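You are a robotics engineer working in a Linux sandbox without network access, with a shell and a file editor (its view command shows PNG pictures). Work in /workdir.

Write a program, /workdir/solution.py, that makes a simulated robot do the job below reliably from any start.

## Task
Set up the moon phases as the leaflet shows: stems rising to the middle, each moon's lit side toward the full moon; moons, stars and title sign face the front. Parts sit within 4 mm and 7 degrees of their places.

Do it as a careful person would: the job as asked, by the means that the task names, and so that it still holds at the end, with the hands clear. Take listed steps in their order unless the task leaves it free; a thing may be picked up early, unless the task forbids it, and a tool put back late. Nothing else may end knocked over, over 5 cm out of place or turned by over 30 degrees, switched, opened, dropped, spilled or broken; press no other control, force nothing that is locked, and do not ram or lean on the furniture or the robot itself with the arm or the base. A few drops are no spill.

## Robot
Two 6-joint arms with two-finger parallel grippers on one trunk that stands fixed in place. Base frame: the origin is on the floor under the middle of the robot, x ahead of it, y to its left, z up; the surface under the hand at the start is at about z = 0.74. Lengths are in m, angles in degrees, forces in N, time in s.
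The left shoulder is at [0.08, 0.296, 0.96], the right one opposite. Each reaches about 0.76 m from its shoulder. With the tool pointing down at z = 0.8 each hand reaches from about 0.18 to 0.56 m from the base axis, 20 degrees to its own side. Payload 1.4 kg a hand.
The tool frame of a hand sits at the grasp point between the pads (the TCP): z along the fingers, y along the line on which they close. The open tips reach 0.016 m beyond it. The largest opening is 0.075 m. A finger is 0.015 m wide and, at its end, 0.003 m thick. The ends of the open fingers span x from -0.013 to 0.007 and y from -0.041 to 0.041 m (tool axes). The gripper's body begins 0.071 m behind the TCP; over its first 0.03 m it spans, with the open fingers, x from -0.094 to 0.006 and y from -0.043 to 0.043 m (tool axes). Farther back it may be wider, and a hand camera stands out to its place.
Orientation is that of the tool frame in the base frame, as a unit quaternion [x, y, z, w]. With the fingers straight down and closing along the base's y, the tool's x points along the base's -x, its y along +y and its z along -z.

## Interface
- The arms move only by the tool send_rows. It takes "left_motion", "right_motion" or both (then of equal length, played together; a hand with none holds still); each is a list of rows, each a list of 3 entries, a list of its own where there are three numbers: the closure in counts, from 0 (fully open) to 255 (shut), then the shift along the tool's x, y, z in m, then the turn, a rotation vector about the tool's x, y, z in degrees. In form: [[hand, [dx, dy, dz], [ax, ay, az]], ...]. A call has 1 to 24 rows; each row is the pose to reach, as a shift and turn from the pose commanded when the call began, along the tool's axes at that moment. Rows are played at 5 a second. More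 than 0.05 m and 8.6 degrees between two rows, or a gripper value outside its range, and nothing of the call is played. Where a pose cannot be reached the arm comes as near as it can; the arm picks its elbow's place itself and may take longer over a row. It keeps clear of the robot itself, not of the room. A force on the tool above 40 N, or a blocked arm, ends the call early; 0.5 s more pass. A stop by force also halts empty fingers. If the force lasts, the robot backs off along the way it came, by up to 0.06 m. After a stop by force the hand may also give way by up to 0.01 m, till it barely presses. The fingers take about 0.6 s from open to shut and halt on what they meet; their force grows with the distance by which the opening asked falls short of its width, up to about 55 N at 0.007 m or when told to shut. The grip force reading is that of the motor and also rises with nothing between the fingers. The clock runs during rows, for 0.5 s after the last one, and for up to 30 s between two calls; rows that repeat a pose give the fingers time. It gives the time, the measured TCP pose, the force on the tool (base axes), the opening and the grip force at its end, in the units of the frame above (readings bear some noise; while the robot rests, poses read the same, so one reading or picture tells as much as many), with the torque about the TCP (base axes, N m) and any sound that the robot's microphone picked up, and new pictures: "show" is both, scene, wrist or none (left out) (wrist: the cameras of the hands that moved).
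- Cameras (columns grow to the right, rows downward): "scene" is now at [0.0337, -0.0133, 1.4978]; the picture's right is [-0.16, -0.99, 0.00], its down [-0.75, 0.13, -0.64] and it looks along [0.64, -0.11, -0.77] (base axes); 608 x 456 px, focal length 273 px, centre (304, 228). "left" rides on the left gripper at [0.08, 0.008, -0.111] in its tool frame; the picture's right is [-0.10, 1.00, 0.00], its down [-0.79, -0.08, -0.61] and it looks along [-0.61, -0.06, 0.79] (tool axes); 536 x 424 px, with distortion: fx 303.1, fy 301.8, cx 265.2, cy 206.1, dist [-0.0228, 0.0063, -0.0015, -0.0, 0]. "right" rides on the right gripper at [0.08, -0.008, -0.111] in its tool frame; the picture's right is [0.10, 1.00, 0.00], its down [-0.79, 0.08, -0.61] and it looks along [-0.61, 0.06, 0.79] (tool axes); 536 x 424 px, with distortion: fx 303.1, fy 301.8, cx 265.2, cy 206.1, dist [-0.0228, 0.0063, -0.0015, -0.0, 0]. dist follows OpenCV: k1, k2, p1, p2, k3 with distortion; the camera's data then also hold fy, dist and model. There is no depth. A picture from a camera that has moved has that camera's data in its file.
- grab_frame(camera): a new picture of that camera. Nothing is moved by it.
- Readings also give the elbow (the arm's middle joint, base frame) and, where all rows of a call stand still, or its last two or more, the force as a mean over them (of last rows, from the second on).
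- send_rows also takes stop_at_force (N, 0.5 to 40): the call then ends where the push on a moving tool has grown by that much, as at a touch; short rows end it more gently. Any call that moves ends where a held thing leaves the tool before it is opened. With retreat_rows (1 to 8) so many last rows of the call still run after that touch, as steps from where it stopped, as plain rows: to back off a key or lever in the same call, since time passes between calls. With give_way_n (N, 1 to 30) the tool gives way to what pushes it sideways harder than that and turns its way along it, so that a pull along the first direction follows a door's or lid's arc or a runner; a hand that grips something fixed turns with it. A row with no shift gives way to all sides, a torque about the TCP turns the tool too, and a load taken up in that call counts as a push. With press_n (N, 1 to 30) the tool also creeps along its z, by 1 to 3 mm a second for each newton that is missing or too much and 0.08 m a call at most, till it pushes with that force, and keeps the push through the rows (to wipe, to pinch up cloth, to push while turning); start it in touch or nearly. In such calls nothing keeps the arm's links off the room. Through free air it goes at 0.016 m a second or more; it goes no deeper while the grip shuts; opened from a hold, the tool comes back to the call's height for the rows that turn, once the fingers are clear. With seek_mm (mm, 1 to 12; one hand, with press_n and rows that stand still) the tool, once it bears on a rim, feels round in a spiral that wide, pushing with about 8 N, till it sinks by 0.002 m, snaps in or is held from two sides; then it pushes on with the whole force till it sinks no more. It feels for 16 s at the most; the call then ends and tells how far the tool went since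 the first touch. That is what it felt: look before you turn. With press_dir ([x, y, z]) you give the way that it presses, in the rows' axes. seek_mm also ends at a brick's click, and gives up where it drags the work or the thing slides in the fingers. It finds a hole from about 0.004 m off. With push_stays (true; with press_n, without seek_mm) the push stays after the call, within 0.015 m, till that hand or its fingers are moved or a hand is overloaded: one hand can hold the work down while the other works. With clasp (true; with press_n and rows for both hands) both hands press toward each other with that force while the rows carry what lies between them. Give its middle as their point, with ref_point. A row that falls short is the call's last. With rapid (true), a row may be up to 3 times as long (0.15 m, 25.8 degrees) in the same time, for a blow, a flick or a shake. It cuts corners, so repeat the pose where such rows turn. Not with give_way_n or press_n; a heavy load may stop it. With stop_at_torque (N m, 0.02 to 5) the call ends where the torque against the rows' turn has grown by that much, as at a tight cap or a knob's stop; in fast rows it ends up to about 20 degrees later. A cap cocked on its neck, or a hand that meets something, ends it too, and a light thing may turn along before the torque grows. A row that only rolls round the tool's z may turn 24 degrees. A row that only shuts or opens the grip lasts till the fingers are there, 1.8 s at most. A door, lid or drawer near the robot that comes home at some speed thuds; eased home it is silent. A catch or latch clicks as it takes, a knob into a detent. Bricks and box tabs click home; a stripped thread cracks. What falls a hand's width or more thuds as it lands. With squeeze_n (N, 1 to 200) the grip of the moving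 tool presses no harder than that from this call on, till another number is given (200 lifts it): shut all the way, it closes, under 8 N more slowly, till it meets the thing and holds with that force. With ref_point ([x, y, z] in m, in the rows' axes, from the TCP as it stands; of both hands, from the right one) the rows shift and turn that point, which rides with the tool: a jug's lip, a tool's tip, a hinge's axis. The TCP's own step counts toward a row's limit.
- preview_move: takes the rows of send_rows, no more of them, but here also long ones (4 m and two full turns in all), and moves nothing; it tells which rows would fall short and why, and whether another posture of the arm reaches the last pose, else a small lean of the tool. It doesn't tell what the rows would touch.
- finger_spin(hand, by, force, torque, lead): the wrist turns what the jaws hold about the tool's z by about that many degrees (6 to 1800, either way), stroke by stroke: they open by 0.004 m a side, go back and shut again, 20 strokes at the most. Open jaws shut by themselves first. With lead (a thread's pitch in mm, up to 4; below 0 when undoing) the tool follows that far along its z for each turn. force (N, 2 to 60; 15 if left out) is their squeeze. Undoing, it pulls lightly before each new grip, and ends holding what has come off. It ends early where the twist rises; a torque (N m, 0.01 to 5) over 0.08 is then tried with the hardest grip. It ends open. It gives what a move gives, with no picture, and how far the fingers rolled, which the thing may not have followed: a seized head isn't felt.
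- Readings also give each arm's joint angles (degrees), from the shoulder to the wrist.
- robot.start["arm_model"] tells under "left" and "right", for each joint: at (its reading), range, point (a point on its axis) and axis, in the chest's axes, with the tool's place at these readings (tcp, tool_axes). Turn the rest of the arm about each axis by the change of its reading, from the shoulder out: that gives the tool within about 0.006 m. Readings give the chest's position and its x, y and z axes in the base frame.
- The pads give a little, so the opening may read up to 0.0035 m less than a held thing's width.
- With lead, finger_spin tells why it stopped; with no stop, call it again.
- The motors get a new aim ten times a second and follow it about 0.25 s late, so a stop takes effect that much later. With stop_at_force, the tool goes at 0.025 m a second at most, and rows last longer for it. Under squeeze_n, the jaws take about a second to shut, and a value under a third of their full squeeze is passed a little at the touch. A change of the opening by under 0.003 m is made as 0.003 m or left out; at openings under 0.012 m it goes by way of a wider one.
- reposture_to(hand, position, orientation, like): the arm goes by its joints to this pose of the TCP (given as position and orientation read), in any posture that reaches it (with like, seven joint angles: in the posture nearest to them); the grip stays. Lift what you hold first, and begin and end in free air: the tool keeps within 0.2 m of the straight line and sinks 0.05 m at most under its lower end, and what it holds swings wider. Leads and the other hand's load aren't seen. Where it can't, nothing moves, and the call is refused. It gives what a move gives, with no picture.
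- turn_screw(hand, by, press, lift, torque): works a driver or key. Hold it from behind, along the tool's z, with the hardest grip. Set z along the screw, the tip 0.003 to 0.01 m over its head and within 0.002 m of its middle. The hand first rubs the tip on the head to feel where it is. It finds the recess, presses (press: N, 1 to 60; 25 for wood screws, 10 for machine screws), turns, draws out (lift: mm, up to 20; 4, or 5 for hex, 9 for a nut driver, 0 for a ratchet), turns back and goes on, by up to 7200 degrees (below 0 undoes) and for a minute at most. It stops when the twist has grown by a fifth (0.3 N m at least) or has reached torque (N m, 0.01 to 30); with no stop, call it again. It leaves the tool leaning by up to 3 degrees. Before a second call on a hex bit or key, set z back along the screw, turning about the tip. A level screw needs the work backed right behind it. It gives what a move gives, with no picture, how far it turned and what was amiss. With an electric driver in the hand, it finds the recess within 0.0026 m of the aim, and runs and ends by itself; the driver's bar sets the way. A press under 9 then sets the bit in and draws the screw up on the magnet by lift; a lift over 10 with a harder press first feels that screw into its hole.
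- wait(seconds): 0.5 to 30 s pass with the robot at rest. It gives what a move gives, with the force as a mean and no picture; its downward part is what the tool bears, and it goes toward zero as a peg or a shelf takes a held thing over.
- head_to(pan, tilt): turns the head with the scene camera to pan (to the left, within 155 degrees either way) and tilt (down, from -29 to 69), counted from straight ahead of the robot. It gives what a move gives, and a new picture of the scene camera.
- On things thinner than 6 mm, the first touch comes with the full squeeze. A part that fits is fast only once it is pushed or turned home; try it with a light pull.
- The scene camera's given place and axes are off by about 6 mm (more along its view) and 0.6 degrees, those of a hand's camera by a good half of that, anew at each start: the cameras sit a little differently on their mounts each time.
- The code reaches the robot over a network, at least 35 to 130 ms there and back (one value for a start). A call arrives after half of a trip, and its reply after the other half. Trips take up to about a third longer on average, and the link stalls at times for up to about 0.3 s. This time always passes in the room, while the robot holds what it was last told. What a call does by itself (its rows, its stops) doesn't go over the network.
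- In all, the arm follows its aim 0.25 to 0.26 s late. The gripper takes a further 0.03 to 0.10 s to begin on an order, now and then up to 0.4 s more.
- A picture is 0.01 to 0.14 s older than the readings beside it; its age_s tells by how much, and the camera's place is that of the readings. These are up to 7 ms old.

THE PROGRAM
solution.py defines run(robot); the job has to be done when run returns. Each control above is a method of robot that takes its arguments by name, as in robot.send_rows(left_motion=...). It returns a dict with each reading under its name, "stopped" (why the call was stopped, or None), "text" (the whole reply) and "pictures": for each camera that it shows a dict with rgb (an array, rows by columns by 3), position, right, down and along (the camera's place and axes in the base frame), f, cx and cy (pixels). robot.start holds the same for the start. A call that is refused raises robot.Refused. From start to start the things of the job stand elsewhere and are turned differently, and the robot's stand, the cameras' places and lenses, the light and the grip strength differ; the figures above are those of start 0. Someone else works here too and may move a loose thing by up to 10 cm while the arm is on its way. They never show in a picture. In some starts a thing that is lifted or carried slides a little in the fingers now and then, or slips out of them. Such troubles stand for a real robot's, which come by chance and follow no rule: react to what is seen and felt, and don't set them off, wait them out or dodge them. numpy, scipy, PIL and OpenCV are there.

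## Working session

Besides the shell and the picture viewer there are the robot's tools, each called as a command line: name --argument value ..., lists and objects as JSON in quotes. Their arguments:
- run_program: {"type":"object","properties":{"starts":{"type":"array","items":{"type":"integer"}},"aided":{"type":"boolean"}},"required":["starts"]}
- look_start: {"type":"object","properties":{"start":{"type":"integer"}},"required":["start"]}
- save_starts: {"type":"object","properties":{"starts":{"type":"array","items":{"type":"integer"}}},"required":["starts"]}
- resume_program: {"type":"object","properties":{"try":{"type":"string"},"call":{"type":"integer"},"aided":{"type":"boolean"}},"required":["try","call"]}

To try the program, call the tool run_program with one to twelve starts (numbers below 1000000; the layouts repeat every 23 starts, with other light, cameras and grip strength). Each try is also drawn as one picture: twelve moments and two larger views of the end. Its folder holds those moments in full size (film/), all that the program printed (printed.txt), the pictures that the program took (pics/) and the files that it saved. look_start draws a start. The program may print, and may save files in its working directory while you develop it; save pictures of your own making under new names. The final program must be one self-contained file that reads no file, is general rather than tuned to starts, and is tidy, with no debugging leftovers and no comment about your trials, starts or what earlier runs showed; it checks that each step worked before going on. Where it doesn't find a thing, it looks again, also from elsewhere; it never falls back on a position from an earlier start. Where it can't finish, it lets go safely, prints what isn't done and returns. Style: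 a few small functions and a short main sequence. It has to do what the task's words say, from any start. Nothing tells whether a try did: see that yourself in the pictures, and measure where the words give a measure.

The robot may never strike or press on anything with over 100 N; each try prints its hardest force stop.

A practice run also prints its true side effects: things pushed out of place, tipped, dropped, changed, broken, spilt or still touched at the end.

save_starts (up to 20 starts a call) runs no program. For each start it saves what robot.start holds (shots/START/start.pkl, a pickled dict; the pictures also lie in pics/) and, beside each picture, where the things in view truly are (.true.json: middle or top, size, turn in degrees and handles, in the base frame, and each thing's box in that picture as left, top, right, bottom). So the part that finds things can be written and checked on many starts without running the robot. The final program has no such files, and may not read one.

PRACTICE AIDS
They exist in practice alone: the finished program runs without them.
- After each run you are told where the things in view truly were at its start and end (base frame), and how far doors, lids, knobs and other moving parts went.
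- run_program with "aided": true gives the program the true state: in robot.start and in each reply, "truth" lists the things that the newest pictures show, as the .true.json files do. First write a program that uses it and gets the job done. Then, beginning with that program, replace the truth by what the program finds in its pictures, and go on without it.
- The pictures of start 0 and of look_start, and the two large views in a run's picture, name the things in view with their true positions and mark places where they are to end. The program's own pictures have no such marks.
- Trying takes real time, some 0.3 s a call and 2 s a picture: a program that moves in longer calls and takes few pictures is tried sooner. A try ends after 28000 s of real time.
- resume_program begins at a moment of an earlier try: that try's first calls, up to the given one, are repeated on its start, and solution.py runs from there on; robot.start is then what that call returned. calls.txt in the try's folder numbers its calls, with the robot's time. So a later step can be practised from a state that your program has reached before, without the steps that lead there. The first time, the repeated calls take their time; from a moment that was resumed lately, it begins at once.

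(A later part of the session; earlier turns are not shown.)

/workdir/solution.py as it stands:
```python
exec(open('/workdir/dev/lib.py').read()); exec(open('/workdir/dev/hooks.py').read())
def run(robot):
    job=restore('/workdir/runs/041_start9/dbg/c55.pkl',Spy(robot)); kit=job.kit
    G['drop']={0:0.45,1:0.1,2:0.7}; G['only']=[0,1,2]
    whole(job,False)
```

```bash
cd /workdir && cat src/e_arm.py src/f_plan.py src/f_route.py
```

```text
# ---------------------------------------------------------------- one arm

class Arm:
    """An arm whose readings are corrected by what its camera sees.

    error holds six joint offsets and a shift that lead from the read pose to the true one.
    lag is how far the joints trail their aim.
    """

    def __init__(self, robot, kit, name):
        self.robot, self.kit, self.name, self.side = robot, kit, name, 1 if name == "left" else -1
        self.note(robot.start)
        self.aim, self.gap, self.lag, self.error = self.read, OPEN, np.zeros(6), np.zeros(9)
        self.usual, self.wood = np.zeros(9), None
        self.doubt = np.diag(np.r_[1, 1.5, 1.5, 2, 2, 2.5, 0.012, 0.012, 0.004] ** 2)
        self.mount = inv(self.read) @ Shot(robot.start["pictures"][name]).camera

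    def note(self, reply):
        self.read = pose(Rotation.from_quat(reply[self.name + "_orientation"]), reply[self.name + "_position"])
        self.opening = reply[self.name + "_finger_gap"]

    def corrected(self, error):
        return shift(*error[6:]) @ tool_pose(self.side, joints(self.side, self.read) + error[:6])

    @property
    def pose(self):
        return self.corrected(self.error)

    @property
    def held(self):
        return next((part for part in self.kit.parts if part.on is self), None)

    def obstacles(self):
        hull = np.vstack(finger_corners(self.other.opening) + [BODY_POINTS])
        return np.vstack([self.kit.cloud(self.held), put(self.other.pose, hull)])

    def room(self, T, gap, cloud, load=None):
        """Clearance of the hand at T, and of its arm from the other one, even if that draws back."""
        others = [(self.other.side, self.other.pose @ shift(z=-back)) for back in (0, 0.05)]
        return min(clearance(T, gap, cloud, load), min(arm_gap((self.side, T), other) for other in others) - 0.015)

    def learn(self, true_pose):
        """Kalman step that makes the corrected pose agree with the one that the camera gave."""
        self.doubt += np.diag(np.r_[[0.2] * 6, [0.002] * 3] ** 2)
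        for _ in range(2):
            now = self.pose
            J = np.stack([between(now, self.corrected(self.error + step)) for step in np.eye(9) * 1e-4], 1) / 1e-4
            gain = self.doubt @ J.T @ inv(J @ self.doubt @ J.T + np.eye(6) * 1e-10)
            self.error = self.error + gain @ between(now, true_pose)
        self.doubt -= gain @ J @ self.doubt

    def joints_for(self, T):
        return joints(self.side, shift(*-self.error[6:]) @ T) - self.error[:6] - self.lag

    def rows(self, aims):
        counts = int(round(255 * (1 - self.gap / OPEN)))
        steps = [between(self.aim, T) for T in aims]
        return {self.name + "_motion": [[counts, step[:3].tolist(), np.degrees(step[3:]).tolist()] for step in steps]}

    def can_play(self, aims):
        return "fall short" not in self.robot.preview_move(**self.rows(aims[::-(1 + len(aims) // 24)][::-1]))["text"]

    def play(self, aims, gap=None):
        """Sends a list of aims as rows. A stop or a pose out of reach is a setback."""
        self.gap = self.gap if gap is None else min(gap, OPEN)
        for first in range(0, len(aims), 20):
            reply = self.robot.send_rows(**self.rows(aims[first:first + 20]))
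            self.note(reply)
            self.aim = aims[first:first + 20][-1]
            trouble = reply["stopped"] or "out of reach" in reply["text"] and "a pose is out of reach"
            if self.held and self.opening < 0.0015:
                trouble = f"the {self.held.name} has slipped out"
                self.held.lose()
            if trouble:
                self.aim, self.lag = self.read, np.zeros(6)
                raise Setback(f"{self.name} arm: {trouble}")

    def ramp(self, q, step=0.035, twist=7):
        """Aims on the joints' straight way to each of the joint vectors q in turn."""
        aims, last = [], joints(self.side, self.aim)
        for goal in q:
            probes = [tool_pose(self.side, last + (goal - last) * k / 8) for k in range(9)]
            moves = np.array([between(a, b) for a, b in zip(probes, probes[1:])])
            count = 1 + int(8 * max(norm(moves[:, :3], axis=1).max() / step,
                                    np.degrees(norm(moves[:, 3:], axis=1).max()) / twist))
            aims += [tool_pose(self.side, last + (goal - last) * (k + 1) / count) for k in range(count)]
            last = goal
        return aims

    def glide(self, *path, step=0.012, gap=None):
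        """Short moves through the given poses."""
        aims = self.ramp([self.joints_for(T) for T in path], step, 5)
        self.play(aims + aims[-1:], gap)

    def rest_here(self):
        """Takes the present lag as given, so that the next move starts from where the hand truly is."""
        self.lag = joints(self.side, self.read) - joints(self.side, self.aim)

    def relax(self):
        """Aims at where the hand is, so that it pushes no more."""
        self.lag = np.zeros(6)
        self.play(self.ramp([joints(self.side, self.read)], 0.008, 3))

    def settle(self, goal, tip, tolerance=0.0006):
        """Comes down onto a pose with every joint moving the same way each time, till the tip is there."""
        for trust in (1, 0.6, 0.5, 0.4, 0.4, 0.4):
            q, lag = self.joints_for(goal), self.lag
            rise = self.joints_for(shift(z=0.008) @ goal) - q
            back = rise + np.r_[0.6, 0.5 * np.sign(rise[1:4]), 0.9, 0.9]
            self.play(self.ramp([q + back * share for share in (1, 1, 0.65, 0.35, 0.15, 0.05, 0, 0)]))
            self.rest_here()
            miss = put(self.pose, tip) - put(goal, tip)
            if norm(miss[:2]) < tolerance and abs(miss[2]) < 0.002:
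                return
            self.lag = lag + trust * (self.lag - lag)

    def fingers(self, gap):
        self.play([self.aim] * 3, gap)

    def draw_up(self, height):
        """Lifts a held part straight out of its seat, easing it round so that it does not jam."""
        start, lead = self.pose, 0.0
        while self.pose[2, 3] < start[2, 3] + height:
            if lead > 0.035:
                raise Setback(f"the {self.held.name} is stuck")
            was, rock = self.pose[2, 3], 0.002 * (lead > 0.018)
            drift = (start - self.pose)[:2, 3] / 2
            self.play([shift(*drift * k / 4 + rock * np.array(way), 0.0015 * k) @ self.aim
                       for k, way in enumerate(((1, 1), (-1, 1), (-1, -1), (0, 0)), 1)])
            lead += 0.006 - (self.pose[2, 3] - was)
        self.rest_here()

    def retreat(self):
        """Stops pushing and draws back: upward with a load, else along the opened fingers."""
        with suppress(Setback):
            self.relax()
            if self.held:
                self.draw_up(0.025)
            else:
                self.fingers(max(self.gap, self.opening + SPARE))
                self.glide(self.pose @ shift(z=-0.035))

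    def way_room(self, way, gap, cloud, load):
        """How much more room than needed there is on a way through joint vectors; less is needed near its ends."""
        legs = [a + (b - a) * k for a, b in zip(way, way[1:]) for k in span(0, 1, 3 / (abs(b - a).max() + 3))]
        poses = [tool_pose(self.side, q) for q in legs]
        needed = [min(0.03, 0.004 + 0.25 * min(norm((T - end)[:3, 3]) for end in (poses[0], poses[-1]))) for T in poses]
        return min(self.room(T, gap, cloud, load) - need for T, need in zip(poses, needed))

    def way_to(self, goal, gap):
        """Aims for a longer way, with the shoulder raised as far as it takes to keep clear of everything."""
        self.lag, held = np.zeros(6), self.held
        cloud, load = self.obstacles(), held and put(held.local, held.points[::3])
        start, end = joints(self.side, self.pose), joints(self.side, goal)
        lifts, rise = sorted(itertools.product((0, 8, 16, 28, 42), repeat=2), key=sum), np.array([0, -1, 0, 0.7, 0, 0])
        best, detours = (-1, None), np.random.default_rng(0).normal(0, 9, (2 * len(lifts), 2, 6))
        for (up, down), (out, back) in zip(lifts * 3, [(0, 0)] * len(lifts) + list(detours)):
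            way = [start, *np.clip([start + out + up * rise, end + back + down * rise], WAY_LOW, JOINT_HIGH - 4), end]
            room = self.way_room(way, max(self.opening, gap or 0), cloud, load)
            if room > best[0]:
                aims = self.ramp([np.clip(self.joints_for(tool_pose(self.side, q)), JOINT_LOW, JOINT_HIGH) for q in way[1:]])
                if self.can_play(aims):
                    best, chosen = (room, aims + aims[-1:]), way
            if best[0] >= -0.008 * np.any(out):
                break
        if -1 < best[0] < -0.002: print("   tight way", self.name, round(best[0], 3), self.why(chosen, max(self.opening, gap or 0), cloud, load))
        return best[1]

    def travel(self, *goals, gap=None):
        """Goes to the first of the goals to which there is a way."""
        for goal in goals:
            aims = self.way_to(goal, gap)
            if aims:
                return self.play(aims, gap)
        raise Blocked(f"the {self.name} arm finds no way")

    def park(self):
        """Raises the hand out of the head camera's view and out of the other arm's way."""
        rest = np.array([22 * self.side, -15, 95, 80, 0, 0])
        if abs(joints(self.side, self.pose) - rest).max() > 6:
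            self.travel(tool_pose(self.side, rest))

    def look(self):
        """A new picture, placed by the corrected pose."""
        reply = self.robot.grab_frame(camera=self.name)
        shot = Shot(reply["pictures"][self.name])
        shot.camera = self.pose @ self.mount
        return shot

    def view_of(self, part, frame, low=0.0):
        """Edge model, about a frame that rides with the part, of what hands and neighbours leave in view of it."""
        to_part, to_frame = inv(frame) @ part.pose, inv(frame)
        solids = [(to_frame @ p.pose, faces) for p in self.kit.parts if p.known for faces in p.cores]
        for arm in (self, self.other):
            sides = [arm.pose @ np.diag([1, sign, 1, 1]) @ shift(y=arm.opening / 2) for sign in (1, -1)]
            solids += [(to_frame @ T, faces) for T in sides for faces in FINGER_FACES] + [(to_frame @ arm.pose, BODY_FACES[0])]
        return lambda eye: unhidden(moved(to_part, part.edges(put(inv(to_part), eye), low)), eye, solids)

    def find_fingers(self):
        """Corrects the camera's mount by the outline of the open fingers; tells whether it found them."""
        ends = [(ends + [0, self.opening / 2, 0]) * [1, sign, 1] for ends in FINGER_OUTLINE for sign in (1, -1)]
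        outline = np.vstack([line(*pair, min(0.003, norm(pair[1] - pair[0]) / 4)) for pair in ends])
        seen, quality = search(self.look(), lambda eye: outline, self.pose, [0.005] * 3 + [0.35] * 3, 20,
                               zooms=span(0.91, 1.09, 0.03))
        if quality > 0.75:
            self.mount = inv(seen) @ self.pose @ self.mount
        return quality > 0.75

    def past_hands(self, shot):
        """A picture without what the hands and their loads cover."""
        for arm in (self, self.other):
            load = [put(arm.held.local, solid) for solid in arm.held.solids] if arm.held else []
            shot = shot.without(arm.pose, finger_corners(arm.opening) + BODY[:1] + load)
        return shot

    def locate(self, board, wide=False):
        """Takes a picture, fits a board in it and corrects the arm's pose, and the picture's, by it."""
        shot, model = self.look(), self.kit.model(board)
        middle = shift(*put(inv(board.pose), self.pose[:3, 3]))

        def about_hand(eye):
            return moved(inv(middle), model(put(middle, eye)))
        guess, spread = board.pose @ middle, [0.01, 0.01, 0.01, 2, 2, 3]
        seen, quality = search(self.past_hands(shot), about_hand, guess, spread, 70 if wide else 30, span(-4, 4, 2), (0.95, 1, 1.05))
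        self.quality = quality
        if quality < 0.45:
            raise Setback(f"the {board.name} is not where it was")
        self.learn(guess @ inv(seen) @ self.pose)
        shot.camera = self.pose @ self.mount
        return shot


# ---------------------------------------------------------------- choosing grips


def comfort(arm, poses, gap, cloud, load=None):
    """1 or more where the poses are easy to reach and have room, 0 or less where they cannot be had."""
    score = min(ease(arm.side, np.array(poses)).min() / 10, 1.3)
    for T in poses:
        if score > 0:
            score = min(score, (clearance(T, gap, cloud, load) + 0.002) / 0.011)
    return score


def blindness(arm, T, spot, cloud):
    """A penalty for a spot that the hand's camera would not see well."""
    camera = T @ arm.mount
    ray = put(inv(camera), spot)
    P = put(inv(camera), cloud)
    share = P @ ray / (ray @ ray)
    ahead = (share > 0) & (share < 1 - 0.02 / norm(ray))
    free = norm(P - share[:, None] * ray, axis=1)[ahead].min(initial=1)
    return max(0, np.degrees(np.arctan2(-ray[1], ray[2])) - 27) / 6 + max(0, 0.012 - free) / 0.012


def near(cloud, T, radius=0.3):
    return cloud[norm(cloud - T[:3, 3], axis=1) < radius]


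def way_in(T):
    return [T @ shift(z=-back) for back in (0, 0.02, 0.045)]


def pick_options(arm, part, grip, width, cloud):
    """The best comfort with which a part can be lifted in this grip, and the part's turn for it."""
    options = []
    for yaw in range(0, 360, 10) if part.period == 0 else [0]:
        T = part.pose @ turn("z", yaw) @ grip
        score = comfort(arm, way_in(T) + [shift(z=0.03) @ T], width + SPARE, cloud)
        if score > 0:
            score *= 1 - 0.5 * min(blindness(arm, T, put(T, [0, 0, 0.02]), cloud), 1)
        options.append((score - 0.002 * abs(joints(arm.side, T)[4:]).sum(), yaw))
    return max(options)


def place_options(arm, part, grip, width, cloud):
    """The best merit with which a part can be set in, and by how much it is then turned from its place."""
    options, place = [], arm.kit.stand.pose @ part.place
    for yaw in [0] if part.lean else range(-180, 180, 10):
        T = place @ turn("z", yaw) @ turn("x", part.lean) @ grip
        over = shift(z=part.depth + 0.015) @ T
        score = comfort(arm, way_in(T) + [over], width + SPARE, cloud)
        if score > 0:
            left = abs(wrap(yaw, part.period)) if part.period else 0
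            hidden = blindness(arm, shift(z=part.depth + 0.004) @ T, put(place, [0, 0, part.depth - 0.004]), cloud)
            score -= min(hidden, 1) + 0.25 * (left > 0) + left / 400 + 0.002 * abs(joints(arm.side, T)[4:]).sum()
        else:
            score = -3 + min(ease(arm.side, np.array([T, over])).min() / 10, clearance(T, width + SPARE, cloud) / 0.005, 0)
        options.append((score, yaw))
    return max(options)


def plan_transfer(arms, part):
    """The arm, grip, width and turn that take a part to its place most comfortably."""
    kit, best = arms[0].kit, (-3, None)
    cloud = kit.cloud(part)
    here, there = near(cloud, part.pose), near(kit.cloud(part, part.stem), kit.stand.pose @ part.place)
    for arm, (grip, width) in itertools.product(arms, part.grips):
        picking, pick_yaw = pick_options(arm, part, grip, width, here)
        if picking > 0:
            placing = place_options(arm, part, grip, width, there)[0]
            merit = min(picking, placing) + 0.3 * (picking + placing) - lean_of(grip @ turn("y", 180)) / 150 - grip[2, 3] * 2
            if merit > best[0]:
                best = merit, (arm, grip, width, pick_yaw)
    if best[1] is None:
        raise Blocked(f"no grip takes the {part.name} to its place")
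    arms[0].merit = best[0]
    return best[1]


def plan_twist(arms, part, angle):
    """The arm, grip and swing that turn a part in its seat by the angle, or as far toward it as can be."""
    cloud, best = near(arms[0].kit.cloud(part, part.stem), part.pose), (-9, None)
    for arm, (grip, width) in itertools.product(arms, part.grips):
        start = min(comfort(arm, way_in(part.pose @ grip), width + SPARE, cloud), 1)
        hidden = min(blindness(arm, part.pose @ grip, put(part.pose, [0, 0, part.middle]), cloud), 1)
        for total in (angle, angle - part.period * np.sign(angle)):
            score = start
            for swing in span(0, total, 10)[1:]:
                if score > 0:
                    score = min(score, comfort(arm, way_in(part.pose @ turn("z", swing) @ grip), width + SPARE, cloud))
                left = abs(wrap(angle - swing, part.period))
                merit = (score - 0.4 * (left > 1) - left / 90 - abs(swing) / 900 - 0.3 * hidden
                         - lean_of(grip @ turn("y", 180)) / 150 - 5 * width)
                if score > 0 and left < 0.9 * abs(angle) and merit > best[0]:
                    best = merit, (arm, grip, width, swing)
    if best[1] is None:
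        raise Blocked(f"no grip turns the {part.name} to the front")
    arms[0].merit = best[0]
    return best[1]


# ---------------------------------------------------------------- a good place for the stand

def excess(value, limit, scale):
    return (np.maximum(value - limit, 0) / scale) ** 2


def stand_costs(kit, states):
    """For poses of the stand (x, y, yaw): the toll for passing through, and how awkward it is to work there."""
    yaws = np.radians(states[:, 2:])
    spine = states[:, None, :2] + span(-0.195, 0.195, 0.015)[:, None] * np.c_[np.cos(yaws), np.sin(yaws)][:, None]
    free, low = np.ones((600, 600), np.uint8), np.array([-0.3, -0.75])
    for thing in kit.boards[1:] + [kit.leaflet] * kit.leaflet.known:
        points = put(thing.pose, thing.points)
        cells = (points[points[:, 2] < TABLE + 0.05, :2] - low) / CELL
        cv2.fillConvexPoly(free, cv2.convexHull(cells[:, ::-1].round().astype(np.int32)), 0)
    rows, columns = ((spine - low) / CELL).round().astype(int).transpose(2, 0, 1)
    room = cv2.distanceTransform(free, cv2.DIST_L2, 5)[rows, columns].min(1) * CELL - 0.032
    left, right = (norm(spine - [0.06, y], axis=2) for y in (0.3, -0.3))
    middle, nearest = np.minimum(left, right)[:, 13], spine[..., 0].min(1)
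    toll = (1 + excess(-room, -0.035, 0.008) + 300 * (room < 0) + excess(middle, 0.49, 0.02)
            + excess(-states[:, 0], -0.3, 0.02) + excess(-nearest, -0.2, 0.01) + excess(abs(spine[..., 1]).max(1), 0.35, 0.01))
    own_end = np.maximum(left.min(1), right.min(1))
    awkward = (excess(right.max(1), 0.57, 0.04) + excess(left[:, 3:-3].max(1), 0.58, 0.04) + excess(own_end, 0.43, 0.03)
               + excess(-nearest, -0.36, 0.03) + excess(abs(wrap(states[:, 2] + 85)), 5, 12) + excess(-room, -0.06, 0.025))
    return toll, awkward


def stand_route(kit):
    """The way on which the stand gets to where it faces the robot and both arms reach its holes.

    Gives the poses on the way and how much is gained by going there.
    """
    now, steps = np.r_[kit.stand.pose[:2, 3], yaw_of(kit.stand.pose)], np.array([0.015, 0.015, 5])
    axes = [np.arange(low + (value - low) % step, high, step)
            for value, step, low, high in zip(now, steps, (0.18, -0.33, -180), (0.69, 0.33, 180))]
    states, index = lattice(*axes), np.arange(np.prod([len(a) for a in axes])).reshape([len(a) for a in axes])
    toll, awkward = stand_costs(kit, states)
    moves = [move for move in itertools.product((-1, 0, 1), repeat=3) if move > (0, 0, 0)]
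    sources, targets = np.tile(index.ravel(), len(moves)), np.concatenate([np.roll(index, m, (0, 1, 2)).ravel() for m in moves])
    change = states[targets] - states[sources]
    lengths = norm(np.c_[change[:, :2], wrap(change[:, 2]) / 400], axis=1) * (toll[sources] + toll[targets]) / 2
    graph = coo_matrix((np.where(norm(change[:, :2], axis=1) < 0.03, lengths, 99), (sources, targets)))
    first = norm((states - now) / steps, axis=1).argmin()
    distance, previous = dijkstra(graph, False, first, True)
    route = [(distance + awkward).argmin()]
    while route[-1] != first:
        route.append(previous[route[-1]])
    return [upright(x, y, TABLE, yaw) for x, y, yaw in states[route[::-1]]], awkward[first] - awkward[route[0]]


STAND_GRIPS = [shift(x, 0, 0.007) @ turn("x", lean) @ hand(yaw, tilt) @ shift(z=-0.016)
               for x, lean, yaw, tilt in itertools.product((0, -0.03, 0.03), (0, -10, 10), (0, 180), (0, 10, 20, 30))]


def plan_slide(arms, route):
    """The arm and grip that take the stand farthest along its route, and how many poses that is."""
    cloud, best = near(arms[0].kit.cloud(arms[0].kit.stand), route[0], 0.6), (0, None)
    for arm, grip in itertools.product(arms, STAND_GRIPS):
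        easy = ease(arm.side, np.array(route) @ grip)
        if min(ease(arm.side, np.array(way_in(route[0] @ grip)))) > 2:
            count = np.argmin(np.r_[easy > np.minimum(3 + np.arange(len(route)), 8), False])
            count = next((k for k in range(count) if clearance(shift(z=0.01) @ route[k] @ grip, OPEN, cloud) < 0.008), count)
            merit = count * (1 - 4 * abs(grip[0, 3]) - abs(grip[2, 1]) - lean_of(grip @ turn("y", 180)) / 300)
            if merit > best[0]:
                best = merit, (arm, grip, count)
    if best[1] is None:
        raise Setback("no grip moves the stand")
    return best[1]
```

```bash
cd /workdir && cat src/g_steps.py
```

```text
# ---------------------------------------------------------------- taking and setting parts

def measure_standing(arm, part, views, play=None):
    """Refines the pose of a part that stands on a board, unless it is hidden."""
    board = part.on
    model = arm.view_of(part, part.pose, max(0.0, board.size[2] - part.local[2, 3] + 0.002))
    if sum(len(model(view.eye(part.pose))) for view in views) >= 14:
        seen, quality = fit(views, model, part.pose, play or part.play, (5, 3, 2, 2))
        if quality < 0.4:
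            raise Missing(part)
        part.local = inv(board.pose) @ seen


def look_at(arm, thing):
    view = arm.locate(thing.on or thing)
    if thing.on:
        measure_standing(arm, thing, [view])


def by_brass(shot, tone):
    """The picture with only those edges counting that lie next to brass."""
    return shot.changed(likely=cv2.dilate(colour_maps(shot, tone)[..., 1], np.ones((3, 3))))


def measure_held(arm, views, low=0.0):
    """Refines the poses of a hand and of its load, which can only have slid or turned between the pads.

    views are the pictures of this hand and of the other. Tells whether the other sees the load as believed.
    """
    part, stand = arm.held, arm.kit.stand
    pads = arm.pose @ shift(z=0.006)
    own, side = [by_brass(shot, board_tone(shot, stand)) for shot in views] if isinstance(part, Stem) else views
    to_part, to_stand, model = inv(pads) @ part.pose, inv(pads) @ stand.pose, arm.view_of(part, pads, low)
    terms = [(side, model, lambda x: pads @ nudge(x[:6]) @ nudge(x[6:])),
             (own, model, lambda x: pads @ nudge(x[6:])),
             (arm.past_hands(views[0]), arm.kit.model(stand), lambda x: pads @ inv(nudge(x[:6])) @ to_stand)]
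    spread = [0.006, 0.006, 0.006, 1.5, 1.5, 1.5, 0.0015, 0.0007, 0.0015, 1, 2, 1]
    x, tally = adjust(terms, spread, np.zeros(12))
    if share(tally[:2]).min() < 0.75 and not low:
        slips = lattice(span(-0.012, 0.012, 0.0015), [0], span(-0.015, 0.015, 0.0015), [0], span(-0.3, 0.3, 0.04), [0])
        poses = [pads @ nudge(slip) for slip in slips]
        total = sum(votes(view, model(view.eye(pads)), poses) for view in (own, side)) - abs(slips) @ [200, 0, 200, 0, 15, 0]
        start = np.r_[np.zeros(6), slips[total.argmax()]]
        other = adjust(terms, spread, start, start, (4, 3, 2, 2))
        if share(other[1]).sum() > share(tally).sum() + 0.25:
            x, tally = other
    arm.log(f"hand {share(tally).round(2)} {tally[0, 1]}", x[:6])
    arm.log("held", x[6:])
    arm.learn(pads @ nudge(x[:6]) @ shift(z=-0.006))
    views[0].camera, part.local = arm.pose @ arm.mount, shift(z=0.006) @ nudge(x[6:]) @ to_part
    return tally[0, 0] > 0.45 * tally[0, 1] - 3


def both_views(arm):
    return [each.locate(arm.kit.stand) for each in (arm, arm.other)]


def look_from(arm, spot, heading, tilt, distance=0.28, shunned=None):
    """Brings the hand's camera to see a spot from near a heading and tilt, and not along the shunned heading."""
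    cloud, options = near(arm.obstacles(), shift(*spot), 0.6), []
    for yaw, lean in itertools.product(range(-80, 81, 10), range(-10, 51, 10)):
        R = hand(heading + yaw, lean)
        for extra, aside in itertools.product((0, 0.04, 0.08, 0.12), (-0.3, 0, 0.3)):
            T = shift(*spot - put(R @ arm.mount, (distance + extra) * np.array([aside, -0.22, 0.975]))) @ R
            sight = np.degrees(np.arctan2(*(spot - (T @ arm.mount)[:3, 3])[1::-1]))
            along = 0 if shunned is None else max(0, 1 - abs(wrap(sight - shunned, 180)) / 25)
            options.append((-(wrap(sight - heading) / 60) ** 2 / 2 - abs(lean - tilt) / 200 - 2 * extra - abs(aside) / 2 - along, T))
    easy, best = ease(arm.side, np.array([T for _, T in options])), []
    for score, T in sorted([(s + min(e / 12, 1), T) for (s, T), e in zip(options, easy) if e > 4], key=lambda o: -o[0]):
        if len(best) < 6 or score > best[-1][0]:
            score -= 4 * max(0, 1 - arm.room(T, OPEN, cloud) / 0.03) + blindness(arm, T, spot, cloud)
            best = sorted(best + [(score, T)], key=lambda b: -b[0])[:6]
    arm.travel(*[T for _, T in best], gap=OPEN)


def bearing(arm, spot):
    return np.degrees(np.arctan2(spot[1] - 0.3 * arm.side, spot[0] - 0.06))


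def watch(arm, spot, aside=0):
    """Brings this hand's camera to see a spot at about a right angle to the other hand's view."""
    sight = spot - (arm.other.pose @ arm.other.mount)[:3, 3]
    across = np.degrees(np.arctan2(sight[1], sight[0])) + 90
    own = bearing(arm, spot)
    look_from(arm, spot, own + 0.8 * wrap(across - own, 180) + aside, 25, 0.22, yaw_of(arm.kit.stand.pose))


def standoff(arm, T, gap, least=0.04):
    """The nearest pose behind T that has room for the errors of a long move."""
    cloud = arm.kit.cloud()
    poses = [T @ shift(z=-back) for back in span(least, 0.1, 0.01)]
    poses = [P for P in poses if ease(arm.side, P) > 0] or poses[:1]
    return max(poses, key=lambda P: min(clearance(P, gap, cloud), 0.018))


def shut_on(arm, part, width, gap):
    arm.fingers(0)
    print("   opening", arm.opening)
    if not max(width - 0.0065, 0.001) < arm.opening < width + 0.004:
        arm.fingers(gap)
        raise Missing(part)
    arm.rest_here()


def grasp(arm, part, grip, width):
    """Brings the fingers round a standing part by sight, shuts them and checks that it is between them."""
    cloud = arm.kit.cloud(part, part.stem)
    gap = width + SPARE * (2 if clearance(part.pose @ grip, width + 2 * SPARE, cloud) > 0.003 else 1.25)
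    arm.other.park()
    arm.travel(standoff(arm, part.pose @ grip, gap), gap=gap)
    look_at(arm, part)
    arm.glide(part.pose @ grip @ shift(z=-0.04), part.pose @ grip @ shift(z=-0.025))
    for _ in range(4):
        arm.rest_here()
        look_at(arm, part)
        miss = between(arm.pose, part.pose @ grip)
        arm.log("grasp", miss)
        if abs(miss[1]) < 0.001 and norm(miss[:3]) < 0.003:
            break
        if norm(miss[:3]) < 0.01:
            arm.settle(part.pose @ grip, [0, 0, 0], 0.001)
        else:
            arm.glide(part.pose @ grip)
    shut_on(arm, part, width, gap)
    look_at(arm, part)
    offset = between(arm.pose, part.pose @ grip)
    arm.log("in hand", offset)
    part.on, part.local = arm, nudge(offset * [1, 0, 1, 0, 1, 0]) @ inv(grip)


def release(arm, part, width, watched=False):
    """Lets go of a part that sits in the stand, draws back and looks how it stands."""
    stand = arm.kit.stand
    local = inv(stand.pose) @ part.pose
    part.on, part.local = stand, upright(*part.place[:3, 3], yaw_of(local))
    if part.lean:
        arm.relax()
    arm.fingers(width + SPARE)
    arm.glide(arm.pose @ shift(z=-0.025), standoff(arm, arm.pose, arm.gap))
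    measure_standing(arm, part, both_views(arm) if watched else [arm.locate(stand)], [*part.play[:2], 0.002, *part.play[3:]])
    arm.log("stands", between(part.place, part.local))


def right_up(arm, part):
    """A moon that is heavier on its lit side sags that way, so it is levered a little to its dark side."""
    if part.stem and part.terminator >= 0:
        seat = upright(*put(arm.kit.stand.pose @ part.place, [0, 0, -0.004]), yaw_of(part.pose))
        for out, lean in ((0.0035, 6), (0.001, 3)):
            ways = [seat @ way @ inv(part.local) for way in (shift(-out) @ turn("y", -lean), shift(-out - 0.0015))]
            arm.glide(max(ways, key=lambda T: min(ease(arm.side, T), 3)), step=0.002)


def entrance(kit, part, yaw):
    """The pose of a part that is about to enter its hole, or to slip over its stem."""
    T = kit.stand.pose @ part.place @ upright(0, 0, part.depth, yaw) @ turn("x", part.lean)
    if part.stem:
        T[:3, 3] = put(part.stem.pose, [0, 0, part.stem.length])
    return T


def align(arm, part, yaw, offset):
    """Brings the held part to a pose given from its entrance, by the sight of both hands."""
    for attempt in range(5):
        views = both_views(arm)
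        measure_held(arm, views)
        if part.stem:
            measure_standing(arm, part.stem, views)
        goal = entrance(arm.kit, part, yaw) @ offset
        miss = between(goal, part.pose)
        arm.log("align", miss)
        if attempt and norm(miss[:2]) < 0.0009 and abs(miss[2]) < 0.0025 and norm(miss[3:]) < np.radians(1.5):
            return
        arm.settle(goal @ inv(part.local), part.local[:3, 3])


def sink(arm, part, mouth):
    """Lowers the held part in small steps, pushing only lightly; tells whether it went in."""
    lead = 0.0
    while True:
        sunk = mouth[2, 3] - part.pose[2, 3]
        arm.log(f"sink {lead:.4f}", between(mouth, part.pose))
        if sunk > part.depth - 0.002 or lead > (0.012 if sunk > 0.002 else 0.0065):
            return sunk > 0.6 * part.depth
        step = 0.004 if sunk > 0.002 else 0.0025
        drift = (mouth - part.pose)[:2, 3]
        arm.play([shift(*drift * k / 4, -step * k / 2) @ arm.aim for k in (1, 2)])
        lead += step - (mouth[2, 3] - part.pose[2, 3] - sunk)


def plug_in(arm, part, yaw, attempt):
    """One try at getting a pin into its hole or a socket over its stem."""
    aside = shift(*0.001 * np.array([(0, 0), (0, 0), (0, 0), (1, 0), (-1, 0), (0, 1), (0, -1)][attempt]))
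    align(arm, part, yaw, aside @ shift(z=0.003))
    mouth = entrance(arm.kit, part, yaw)
    if not sink(arm, part, mouth @ aside):
        return False
    seen = measure_held(arm, both_views(arm), 0 if part.stem else part.depth + 0.002)
    miss = between(mouth, part.pose)
    arm.log("seated", miss)
    return seen and norm(miss[:2]) < 0.0045 and miss[2] < -0.5 * part.depth


def slot_in(arm, sign, yaw, attempt):
    """One try at the slot: the end farther from the grip dips in first, then strokes along the slot work the rest in."""
    far = 1 if inv(sign.local)[0, 3] < 0 else -1

    def at(x, y, z, pitch):
        return turn("x", -sign.lean) @ shift(far * x / 1000, y / 1000, z / 1000) @ turn("y", far * pitch) @ turn("x", sign.lean)
    align(arm, sign, yaw, at(-1, 1.2, 5, 1))
    mouth, to_tool = entrance(arm.kit, sign, yaw), inv(sign.local)
    for stroke in ((-1, 1.2, -3, 1), (16, 0, -3, 1), (10, -6, -5, 0), (-14, -4, -6, 0), (14, -4, -7, 0), (0, -4, -13, 0)):
        arm.glide(mouth @ at(*stroke) @ to_tool, step=0.003)
        arm.log("slot", between(mouth @ turn("x", -sign.lean), sign.pose))
    seen = measure_held(arm, both_views(arm), 0.005)
    ends = put(inv(arm.kit.stand.pose @ sign.place) @ sign.pose, [(-0.05, 0, 0), (0.05, 0, 0)])
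    print("   ends", ends.ravel() * 1000)
    return seen and abs(ends[:, 1]).max() < 0.003 and ends[:, 2].max() < sign.depth - 0.002


def insert(arm, part, yaw):
    mouth = entrance(arm.kit, part, yaw)
    arm.travel(mouth @ shift(z=0.02) @ inv(part.local))
    arm.locate(arm.kit.stand)
    for attempt in range(7):
        if attempt % 2 == 0:
            watch(arm.other, put(mouth, [0, 0, 0.005]), (0, -35, 35, 0)[attempt // 2])
        if (slot_in if part.lean else plug_in)(arm, part, yaw, attempt):
            return
        arm.draw_up(mouth[2, 3] + 0.012 - part.pose[2, 3])
    raise Setback(f"the {part.name} does not go in")


def pick(arms, part):
    arm, grip, width, yaw = plan_transfer(arms, part)
    print(part.name, arm.name, width, "tilt", round(lean_of(grip @ turn("y", 180))), grip[:3, 3], yaw, arms[0].merit)
    part.local = part.local @ turn("z", yaw)
    grasp(arm, part, grip, width)
    arm.glide(shift(z=0.035) @ arm.pose, step=0.006)


def place(arm, part):
    kit, width = arm.kit, arm.opening
    merit, yaw = place_options(arm, part, inv(part.local), width, near(kit.cloud(part, part.stem), kit.stand.pose @ part.place))
    print("   place", yaw, merit)
    insert(arm, part, yaw)
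    right_up(arm, part)
    release(arm, part, width, watched=True)


def off_front(part):
    return wrap(yaw_of(part.place) - yaw_of(part.local), part.period) if part.period else 0


def turn_held(arm, part, swing, end):
    """Turns a gripped part in its seat by about the swing, till its yaw is the end."""
    stand = arm.kit.stand
    seat = put(stand.pose @ part.place, [0, 0, -0.003])
    for _ in range(3):
        now = yaw_of(part.pose)
        swing += wrap(end - now - swing, part.period)
        arm.log(f"swing {swing:.1f}", between(stand.pose @ part.place, part.pose))
        if abs(swing) < 1:
            return
        arm.glide(*[upright(*seat, now + a) @ inv(part.local) for a in span(0, swing, 8)[1:]])
        arm.lag[[0, 4, 5]] = (joints(arm.side, arm.read) - joints(arm.side, arm.aim))[[0, 4, 5]]
        arm.locate(stand)
        swing = 0


def twist(arms, part):
    """Turns a part in its seat, in as many strokes as it takes, till it faces the front."""
    for _ in range(6):
        angle = off_front(part)
        if abs(angle) < 3.5:
            return
        arm, grip, width, swing = plan_twist(arms, part, angle)
        print(" twist", part.name, arm.name, width, "tilt", round(lean_of(grip @ turn("y", 180))), grip[:3, 3], angle, swing, arms[0].merit)
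        end = yaw_of(part.pose) + swing
        grasp(arm, part, grip, width)
        try:
            turn_held(arm, part, swing, end)
            right_up(arm, part)
        finally:
            release(arm, part, width)
    raise Setback(f"the {part.name} does not turn to the front")


def slide(arm, grip, route):
    """Slides the stand along a route with part of its weight taken up, leading it by as much as it trails."""
    stand, lead = arm.kit.stand, np.zeros(3)

    def short_of(T):
        return np.r_[(T - stand.pose)[:2, 3], wrap(yaw_of(T) - yaw_of(stand.pose))]
    grasp(arm, stand, grip, stand.size[1])
    try:
        for T in route[:-1:2] + route[-1:] * 4:
            if T is route[-1] and (abs(short_of(T)) < [0.005, 0.005, 2]).all():
                break
            x, y, yaw = np.clip(lead + 0.5 * short_of(T), [-0.045, -0.045, -10], [0.045, 0.045, 10])
            arm.glide(shift(x, y, 0.031) @ T @ turn("z", yaw) @ inv(stand.local))
            print("   slide", short_of(T) * [1000, 1000, 1], lead * [1000, 1000, 1])
            lead = np.clip(lead + 0.6 * short_of(T), [-0.035, -0.035, -8], [0.035, 0.035, 8])
            if (abs(short_of(T)) > [0.04, 0.04, 15]).any():
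                raise Setback("the stand does not follow")
    finally:
        stand.on, stand.local = None, level(stand.pose)
        arm.relax()
        arm.fingers(OPEN)
        arm.glide(arm.pose @ shift(z=-0.05))
```

```bash
cd /workdir && cat src/h_loose.py src/i_job.py; cat dev/sol_whole.py; cat dev/res.sh
```

```text
# ---------------------------------------------------------------- parts that have fallen

def new_spots(kit, before, after, last_spot):
    """Spots where the head camera sees outlines that were not there before and that no known part explains."""
    for part in kit.parts:
        if part.known and part.on not in kit.boards[1:]:
            after = after.without(part.pose, part.solids)
    spots, square = lattice(MAP_X, MAP_Y, [TABLE + 0.012]).reshape(len(MAP_X), len(MAP_Y), 3), np.ones((3, 3))
    old, new = [sample(norm(cv2.morphologyEx(tones(shot.rgb), cv2.MORPH_GRADIENT, square), axis=2) * free,
                       shot.pixels(np.eye(4), spots)) for shot, free in ((before, 1), (after, after.free))]
    gain = cv2.GaussianBlur(np.clip(new - cv2.dilate(old, square) - 0.05, 0, 0.3), (0, 0), 0.02 / CELL)
    gain /= 1 + (norm((spots - last_spot)[..., :2], axis=2) / 0.2) ** 2
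    for _ in range(3):
        spot = spots.reshape(-1, 3)[gain.argmax()]
        print("   new spot", spot * 1000, gain.max() * 1000)
        gain[norm(spots - spot, axis=2) < 0.06] = 0
        yield spot


def glances(arm):
    """Pictures from where the hand is and from two steps aside, where there is room for them."""
    here, cloud, views = arm.pose, arm.obstacles(), [arm.look()]
    arm.rest_here()
    steps = [here @ turn("z", angle) @ shift(0.035, 0, -0.01) @ turn("z", -angle) for angle in range(0, 360, 30)]
    rooms = np.array([min(arm.room(T, arm.gap, cloud), ease(arm.side, T) / 300, 0.02) for T in steps])
    first = np.minimum(rooms, np.roll(rooms, 3)).argmax()
    for k in (first, first - 3):
        if rooms[k] > 0.008:
            arm.glide(steps[k])
            views.append(arm.look())
    arm.glide(here)
    return views


def showing(arm, part, views):
    """The pictures without the hands and the other parts; of brass parts only edges next to brass count."""
    for shot in views:
        shot = shot.without(shot.camera @ inv(arm.mount), finger_corners(arm.opening) + BODY[:1])
        for other in arm.kit.parts:
            if other is not part and other.known:
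                shot = shot.without(other.pose, other.solids)
        yield by_brass(shot, arm.wood) if isinstance(part, (Stem, Sign)) else shot


def pin_down(views, part, model, T, reach, wobble):
    """The pose of a part that lies within reach and about wobble degrees of T, and the share of it that is seen there."""
    centre = put(T, [0, 0, part.middle])
    turns = np.random.default_rng(0).normal(0, np.radians(wobble), (60, 3)) * [1, 1, part.period > 0]
    attitudes = [shift(*-centre) @ T @ shift(z=part.middle) @ nudge([0, 0, 0, *step]) @ shift(z=-part.middle) for step in turns]
    starts = hunt(views, model, centre, attitudes, lattice(*[span(-reach, reach, 0.0015)] * 3))[:3]
    return max([fit(views, model, M, [0.004, 0.004, 0.004, 4, 4, 4 if part.period else 0.01], (4, 3, 2, 2)) for M in starts],
               key=lambda found: found[1])


def find_near(arm, part, spot, heading):
    """Looks for a part round a spot, in a seat, lying or leaning; notes where it is, if it is there."""
    board = min(arm.kit.boards, key=lambda b: norm(put(b.pose, b.points) - spot, axis=1).min())
    arm.other.park()
    look_from(arm, spot, bearing(arm, spot) + heading, 0, 0.25)
    with suppress(Setback):
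        arm.locate(board)
    views, middle = list(showing(arm, part, glances(arm))), shift(z=part.middle)
    uprights = [turn("z", yaw) @ inv(middle) for yaw in range(0, 360, 6)]
    fallen = [turn("z", 360 * a) @ turn("x", 90 * b ** 3) @ turn("z", 360 * c) @ turn("x", 90 if d < 0.5 else -90) @ inv(middle)
              for a, b, c, d in np.random.default_rng(0).random((1200, 4))]
    shifts = lattice(*[span(-0.055, 0.055, 0.0018)] * 2, span(-0.016, 0.044, 0.004))
    starts = hunt(views, part.edges, np.r_[spot[:2], TABLE + 0.02], fallen + uprights, shifts)[:30:5]
    for board, local in part.seats:
        starts += hunt(views, part.edges, (board.pose @ local @ middle)[:3, 3], uprights, lattice(*[(-0.002, 0, 0.002)] * 3))[:1]
    seen, quality = max([pin_down(views, part, part.edges, T, 0.008, 5) for T in starts], key=lambda found: found[1])
    print("   found", part.name, quality, put(seen, [0, 0, part.middle]) * 1000, lean_of(seen))
    if quality > 0.55:
        part.local = seen
        for board, local in part.seats:
            if norm((seen @ middle - board.pose @ local @ middle)[:3, 3]) < 0.004 and abs(seen[2, 2]) > 0.985:
                yaw = yaw_of(part.last_seen) + wrap(yaw_of(seen) - yaw_of(part.last_seen), 180)
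                part.on, part.local = board, upright(*local[:3, 3], yaw - yaw_of(board.pose))


FINGER_POINTS = np.vstack([P[(P @ faces[:, :3].T + faces[:, 3]).max(1) < 0.001] for piece, faces in zip(FINGER, FINGER_FACES)
                           for P in [lattice(*[span(a, b, 0.005) for a, b in zip(piece.min(0), piece.max(0))])]])


def takeovers(taker, part, hold, hold_width):
    """The grips, the best first, with which a hand can take a part from the other one's hold and set it in its place."""
    kit, aloft, options = taker.kit, shift(z=1.5), []
    fingers = [(FINGER_POINTS + [0, hold_width / 2, 0]) * [1, side, 1] for side in (1, -1)]
    giver = put(aloft @ hold, np.vstack(fingers + [BODY_POINTS]))
    there = near(kit.cloud(part, part.stem), kit.stand.pose @ part.place)
    for grip, width in part.grips:
        placing = place_options(taker, part, grip, width, there)[0]
        for yaw in range(0, 360, 30) if part.period == 0 else [0]:
            T = aloft @ turn("z", yaw) @ grip
            room = min(clearance(P, width + 3 * SPARE, giver) for P in way_in(T)) if placing > -0.5 else 0
            if room > 0.006:
                hidden = blindness(taker, T @ shift(z=-0.03), put(T, [0, 0, 0.01]), giver)
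                options.append((placing + min(room, 0.02) / 0.02 - min(hidden, 1) - 5 * width, yaw, grip, width))
    return sorted(options, key=lambda option: -option[0])


def plan_retrieval(arms, part):
    """The arm and grip that take a loose part, and whether it then has to be passed to the other hand."""
    kit, options = arms[0].kit, []
    cloud, ends = near(kit.cloud(), part.pose), [np.eye(4), shift(z=2 * part.middle) @ turn("x", 180)]
    there = near(kit.cloud(part, part.stem), kit.stand.pose @ part.place)
    poses = [part.pose @ end for end in ends[:1 + isinstance(part, Stem)]]
    direct = [(P @ turn("z", yaw), grip, width, False) for P in poses for grip, width in part.grips
              for yaw in (range(0, 360, 20) if part.period == 0 else [0])]
    for arm, (P, grip, width, passing) in itertools.product(arms, direct + [(P, *g, True) for P in poses for g in part.passing_grips]):
        T = P @ grip
        if T[2, 2] < -0.5:
            raised = shift(z=0.007 * passing) @ T
            score = min(comfort(arm, way_in(raised) + [shift(z=0.04) @ T], width + 1.5 * SPARE, cloud), 0.8)
            if score > 0.3:
                hidden = min(blindness(arm, T @ shift(z=-0.03), put(T, [0, 0, 0.008]), near(kit.cloud(part), T)), 1)
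                options.append((score - 0.3 * hidden - abs(T[2, 1]) - 0.2 * passing, arm, P, grip, width, passing))
    for _, arm, P, grip, width, passing in sorted(options, key=lambda option: -option[0])[:60:2]:
        if takeovers(arm.other, part, grip, width) if passing else place_options(arm, part, grip, width, there)[0] > -0.3:
            return arm, P, grip, width, passing
    raise Blocked(f"no grip takes the fallen {part.name}")


def plan_handover(giver, part):
    """The pose in which a part is held out, and the turn, grip and width with which the other hand takes it."""
    taker, hold, cloud = giver.other, inv(part.local), giver.kit.cloud(part)
    spots = lattice((0.3, 0.36), (-0.06, 0, 0.06), (1.0, 1.06))
    poses = np.array([pose(R, spot) for R in Rotation.random(700, 0) for spot in spots])

    def easy(arm, grip):
        return np.minimum(ease(arm.side, poses @ grip), ease(arm.side, poses @ grip @ shift(z=-0.07)) + 4)
    giving, options = easy(giver, hold), []
    for merit, yaw, grip, width in takeovers(taker, part, hold, giver.opening)[:40]:
        both = np.minimum(giving, easy(taker, turn("z", yaw) @ grip))
        options += [(merit + min(both[i], 25) / 25, poses[i], yaw, grip, width) for i in np.argsort(-both)[:3] if both[i] > 8]
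    for _, P, yaw, grip, width in sorted(options, key=lambda option: -option[0]):
        hands = [(giver.side, P @ hold), (taker.side, P @ turn("z", yaw) @ grip)]
        if arm_gap(*hands) > 0.04 and min(clearance(T @ shift(z=-back), OPEN, cloud) for _, T in hands for back in (0, 0.07)) > 0.03:
            return P, yaw, grip, width
    raise Setback(f"the {part.name} cannot be passed on")


def take_loose(arm, part, grip, width, spare, press=0.0):
    """Grips a part that is on no board, going by the sight of the part alone."""
    gap, model = width + spare, arm.other.view_of(part, part.pose) if part.on else part.edges
    arm.travel(standoff(arm, part.pose @ grip, gap, 0.06), gap=gap)
    views = list(showing(arm, part, glances(arm)))
    seen, quality = pin_down(views, part, model, part.pose, 0.024, 3)
    arm.log(f"loose {quality:.2f} {len(views)}", between(part.pose, seen))
    for back in (0.035, 0.018):
        if quality < 0.45:
            raise Missing(part)
        arm.glide(seen @ grip @ shift(z=-back))
        arm.settle(seen @ grip @ shift(z=-back), [0, 0, 0], 0.001)
        views += showing(arm, part, [arm.look()])
        was = seen
        seen, quality = fit(views, model, seen, [0.002, 0.002, 0.002, 2, 2, 2 if part.period else 0.01], (4, 3, 2, 2))
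        arm.log(f"loose {quality:.2f}", between(was, seen))
    arm.glide(seen @ grip, shift(z=-press) @ seen @ grip, step=0.004)
    shut_on(arm, part, width, gap)
    offset = between(arm.pose, seen @ grip)
    arm.log("in hand", offset)
    part.on, part.local = arm, nudge(offset * [1, 0, 1, 0, 1, 0]) @ inv(grip)


def retrieve(arms, part):
    arm, part.local, grip, width, passing = plan_retrieval(arms, part)
    print("retrieve", part.name, arm.name, passing, grip[:3, 3] * 1000, (part.pose @ grip)[2, :3])
    arm.other.park()
    take_loose(arm, part, grip, width, 1.5 * SPARE, 0.005 * passing)
    part.passing = passing
    arm.glide(shift(z=0.04) @ arm.pose, step=0.006)


def hand_over(giver, part):
    held_out, yaw, grip, width = plan_handover(giver, part)
    print("hand over", held_out[:3, 3], yaw, grip[:3, 3] * 1000, width, lean_of(grip @ turn("y", 180)))
    giver.other.park()
    giver.travel(held_out @ inv(part.local))
    part.local = part.local @ turn("z", yaw)
    take_loose(giver.other, part, grip, width, 3 * SPARE)
    part.passing = False
    giver.fingers(giver.opening + 2 * SPARE)
    giver.glide(giver.pose @ shift(z=-0.06))
    giver.park()


def lay_down(arm, part):
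    """Lets go of a part just above a free spot of the table."""
    cloud, load, options = arm.obstacles(), put(part.local, part.points), []
    hull = np.vstack(finger_corners(arm.opening) + BODY + [load])
    for x, y, yaw, tilt in itertools.product(span(0.24, 0.5, 0.04), span(-0.2, 0.4, 0.05), (-60, 0, 60), (0, 20)):
        T = shift(x, y * arm.side) @ hand(yaw, tilt)
        T[2, 3] = TABLE + 0.004 - put(T, hull)[:, 2].min()
        free = cdist(put(T, load), cloud).min()
        if min(ease(arm.side, T), ease(arm.side, shift(z=0.04) @ T)) > 5 and clearance(T, 0.05, cloud) > 0.0035:
            options.append((min(free, 0.08) - abs(y) / 50, T))
    arm.travel(*[shift(z=0.04) @ T for _, T in sorted(options, key=lambda option: -option[0])[:6]])
    arm.rest_here()
    arm.glide(shift(z=-0.045) @ arm.pose, step=0.005)
    part.lose()
    arm.retreat()


# ---------------------------------------------------------------- the job

class Job:
    def __init__(self, robot):
        self.robot, self.kit, self.head_error, self.first_sight = robot, Kit(), np.zeros(3), None
        self.arms = [Arm(robot, self.kit, name) for name in ("left", "right")]
        self.arms[0].other, self.arms[1].other = self.arms[::-1]

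    def survey(self):
        """Maps the table with the head camera, the arms out of the way."""
        for arm in self.arms:
            arm.park()
        for pan, tilt in ((0, 60), (15, 55), (-15, 55)):
            shot = Shot(self.robot.head_to(pan=pan, tilt=tilt)["pictures"]["scene"])
            shot.camera = shift(*self.head_error) @ shot.camera
            missing = map_table(self.kit, shot)
            if not missing:
                return shot
        raise Setback("cannot find the " + " and the ".join(board.name for board in missing))

    def calibrate(self):
        """Lets each hand find its fingers and its rack, and shifts the map to where the hands see it."""
        for arm, rack in zip(self.arms, (self.kit.moon_rack, self.kit.stem_rack)):
            spot = put(rack.pose, [0, 0, 0.02])
            look_from(arm, spot, bearing(arm, spot), 5)
            print(arm.find_fingers())
            arm.wood = board_tone(arm.past_hands(arm.locate(rack, wide=True)), rack)
        self.head_error = -np.mean([arm.error[6:] for arm in self.arms], 0) * [1, 1, 0]
        for thing in self.kit.boards + [self.kit.leaflet]:
            if thing.local is not None:
                thing.local = shift(*self.head_error) @ thing.local
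        for arm in self.arms:
            arm.error[6:] += self.head_error
            arm.usual = arm.error.copy()

    def bring_stand(self):
        for _ in range(6):
            route, gain = stand_route(self.kit)
            print("route", len(route), gain, route[0][:2, 3], yaw_of(route[0]), route[-1][:2, 3], yaw_of(route[-1]))
            if gain < 1.5 or len(route) < 3:
                return
            arm, grip, count = plan_slide(self.arms, route)
            slide(arm, grip, route[:count])
            self.survey()

    def find_moons(self):
        arm, rack, views = self.arms[0], self.kit.moon_rack, []
        spot = put(rack.pose, [0, 0, 0.035])
        for heading, tilt in ((-45, 20), (0, 30), (45, 20)):
            look_from(arm, spot, bearing(arm, spot) + heading, tilt)
            views.append(arm.past_hands(arm.locate(rack)))
        name_moons(self.kit, self.kit.moons, views)

    def prepare(self):
        for step in (self.survey, self.calibrate, self.find_moons, self.survey, self.bring_stand):
            self.persist(step)
        self.first_sight = self.survey()
        for part in self.kit.parts:
            part.seats = [(part.on, part.local), (self.kit.stand, part.place)]

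    def find_part(self, part):
        """Searches where a part was last seen and where the head camera sees something new, from several sides."""
        last = put(part.last_seen, [0, 0, part.middle])
        news = list(new_spots(self.kit, self.first_sight, self.survey(), last))
        seats = [put(board.pose @ local, [0, 0, part.middle]) for board, local in part.seats]
        spots = [seat for seat in seats if norm(seat - last) < 0.01] + [news[0], np.r_[last[:2], TABLE + 0.02]] + news[1:]
        for heading, spot in itertools.product((0, 50, -50), spots):
            with suppress(Blocked):
                find_near(self.arms[int(spot[1] < 0)], part, spot, heading)
            if part.known:
                return
        raise Blocked(f"the {part.name} is nowhere to be seen")

    def seated(self, part):
        return part.on is self.kit.stand and part.local[2, 3] < part.place[2, 3] + 0.0035 and lean_of(part.local) < 7

    def done(self, part):
        return self.seated(part) and abs(off_front(part)) < 3.5

    def set_part(self, part):
        if not part.known:
            self.find_part(part)
        if part.on is None:
            retrieve(self.arms, part)
        elif part.on in self.kit.boards and not self.seated(part):
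            pick(self.arms, part)
        if part.passing:
            hand_over(part.on, part)
        if part.on in self.arms:
            place(part.on, part)
        twist(self.arms, part)

    def build(self):
        """Sets the parts in their order. One that is blocked waits till another is set."""
        tries, waiting = dict.fromkeys(self.kit.parts, 0), []
        while True:
            ready = [part for part in self.kit.parts if not self.done(part) and tries[part] < 7 and part not in waiting
                     and (part.stem is None or self.done(part.stem))]
            if not ready:
                return
            part = ready[0]
            tries[part] += 1
            try:
                self.set_part(part)
                waiting.clear()
            except Setback as setback:
                self.recover(setback, part)
                if part.on in self.arms and tries[part] in (4, 7):
                    self.persist(lay_down, part.on, part)
                elif part.on not in self.arms and isinstance(setback, Blocked):
                    tries[part] -= part.known
                    waiting.append(part)

    def inspect(self):
        """Looks at the stand with both hands and measures every part on it."""
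        stand = self.kit.stand
        for arm in self.arms:
            arm.park()
        for arm in self.arms:
            spot = put(stand.pose, [-0.08 * arm.side, 0, 0.07])
            look_from(arm, spot, bearing(arm, spot), 5, 0.25)
        views = both_views(self.arms[0])
        for part in self.kit.parts:
            if part.on is stand:
                measure_standing(self.arms[0], part, views, [*part.play[:2], 0.002, *part.play[3:]])
                self.arms[0].log("final " + part.name, between(part.place, part.local))

    def recover(self, setback, part=None):
        """Draws back, notes what has gone missing and maps the table anew."""
        print("SETBACK", setback)
        if isinstance(setback, Missing) and setback.part is part:
            if part.on not in self.arms:
                part.lose()
        for arm in self.arms:
            arm.retreat()
            arm.error = arm.usual.copy()
        self.survey()

    def persist(self, step, *args):
        for _ in range(3):
            try:
                return step(*args)
            except Setback as setback:
                self.recover(setback)
        return step(*args)
exec(open('/workdir/dev/lib.py').read()); exec(open('/workdir/dev/hooks.py').read())
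def run(robot):
    G['job']=Job(Spy(robot)); whole(G['job'])
# res.sh run call 'python statements'
d=$(ls -d /workdir/runs/$1* | head -1); f=$d/dbg/c$2.pkl; [ -n "$4" ] && f=$4
cat > /workdir/solution.py <<EOT
exec(open('/workdir/dev/lib.py').read()); exec(open('/workdir/dev/hooks.py').read())
def run(robot):
    job=restore('$f',Spy(robot)); kit=job.kit
    $3
    whole(job,False)
EOT
```

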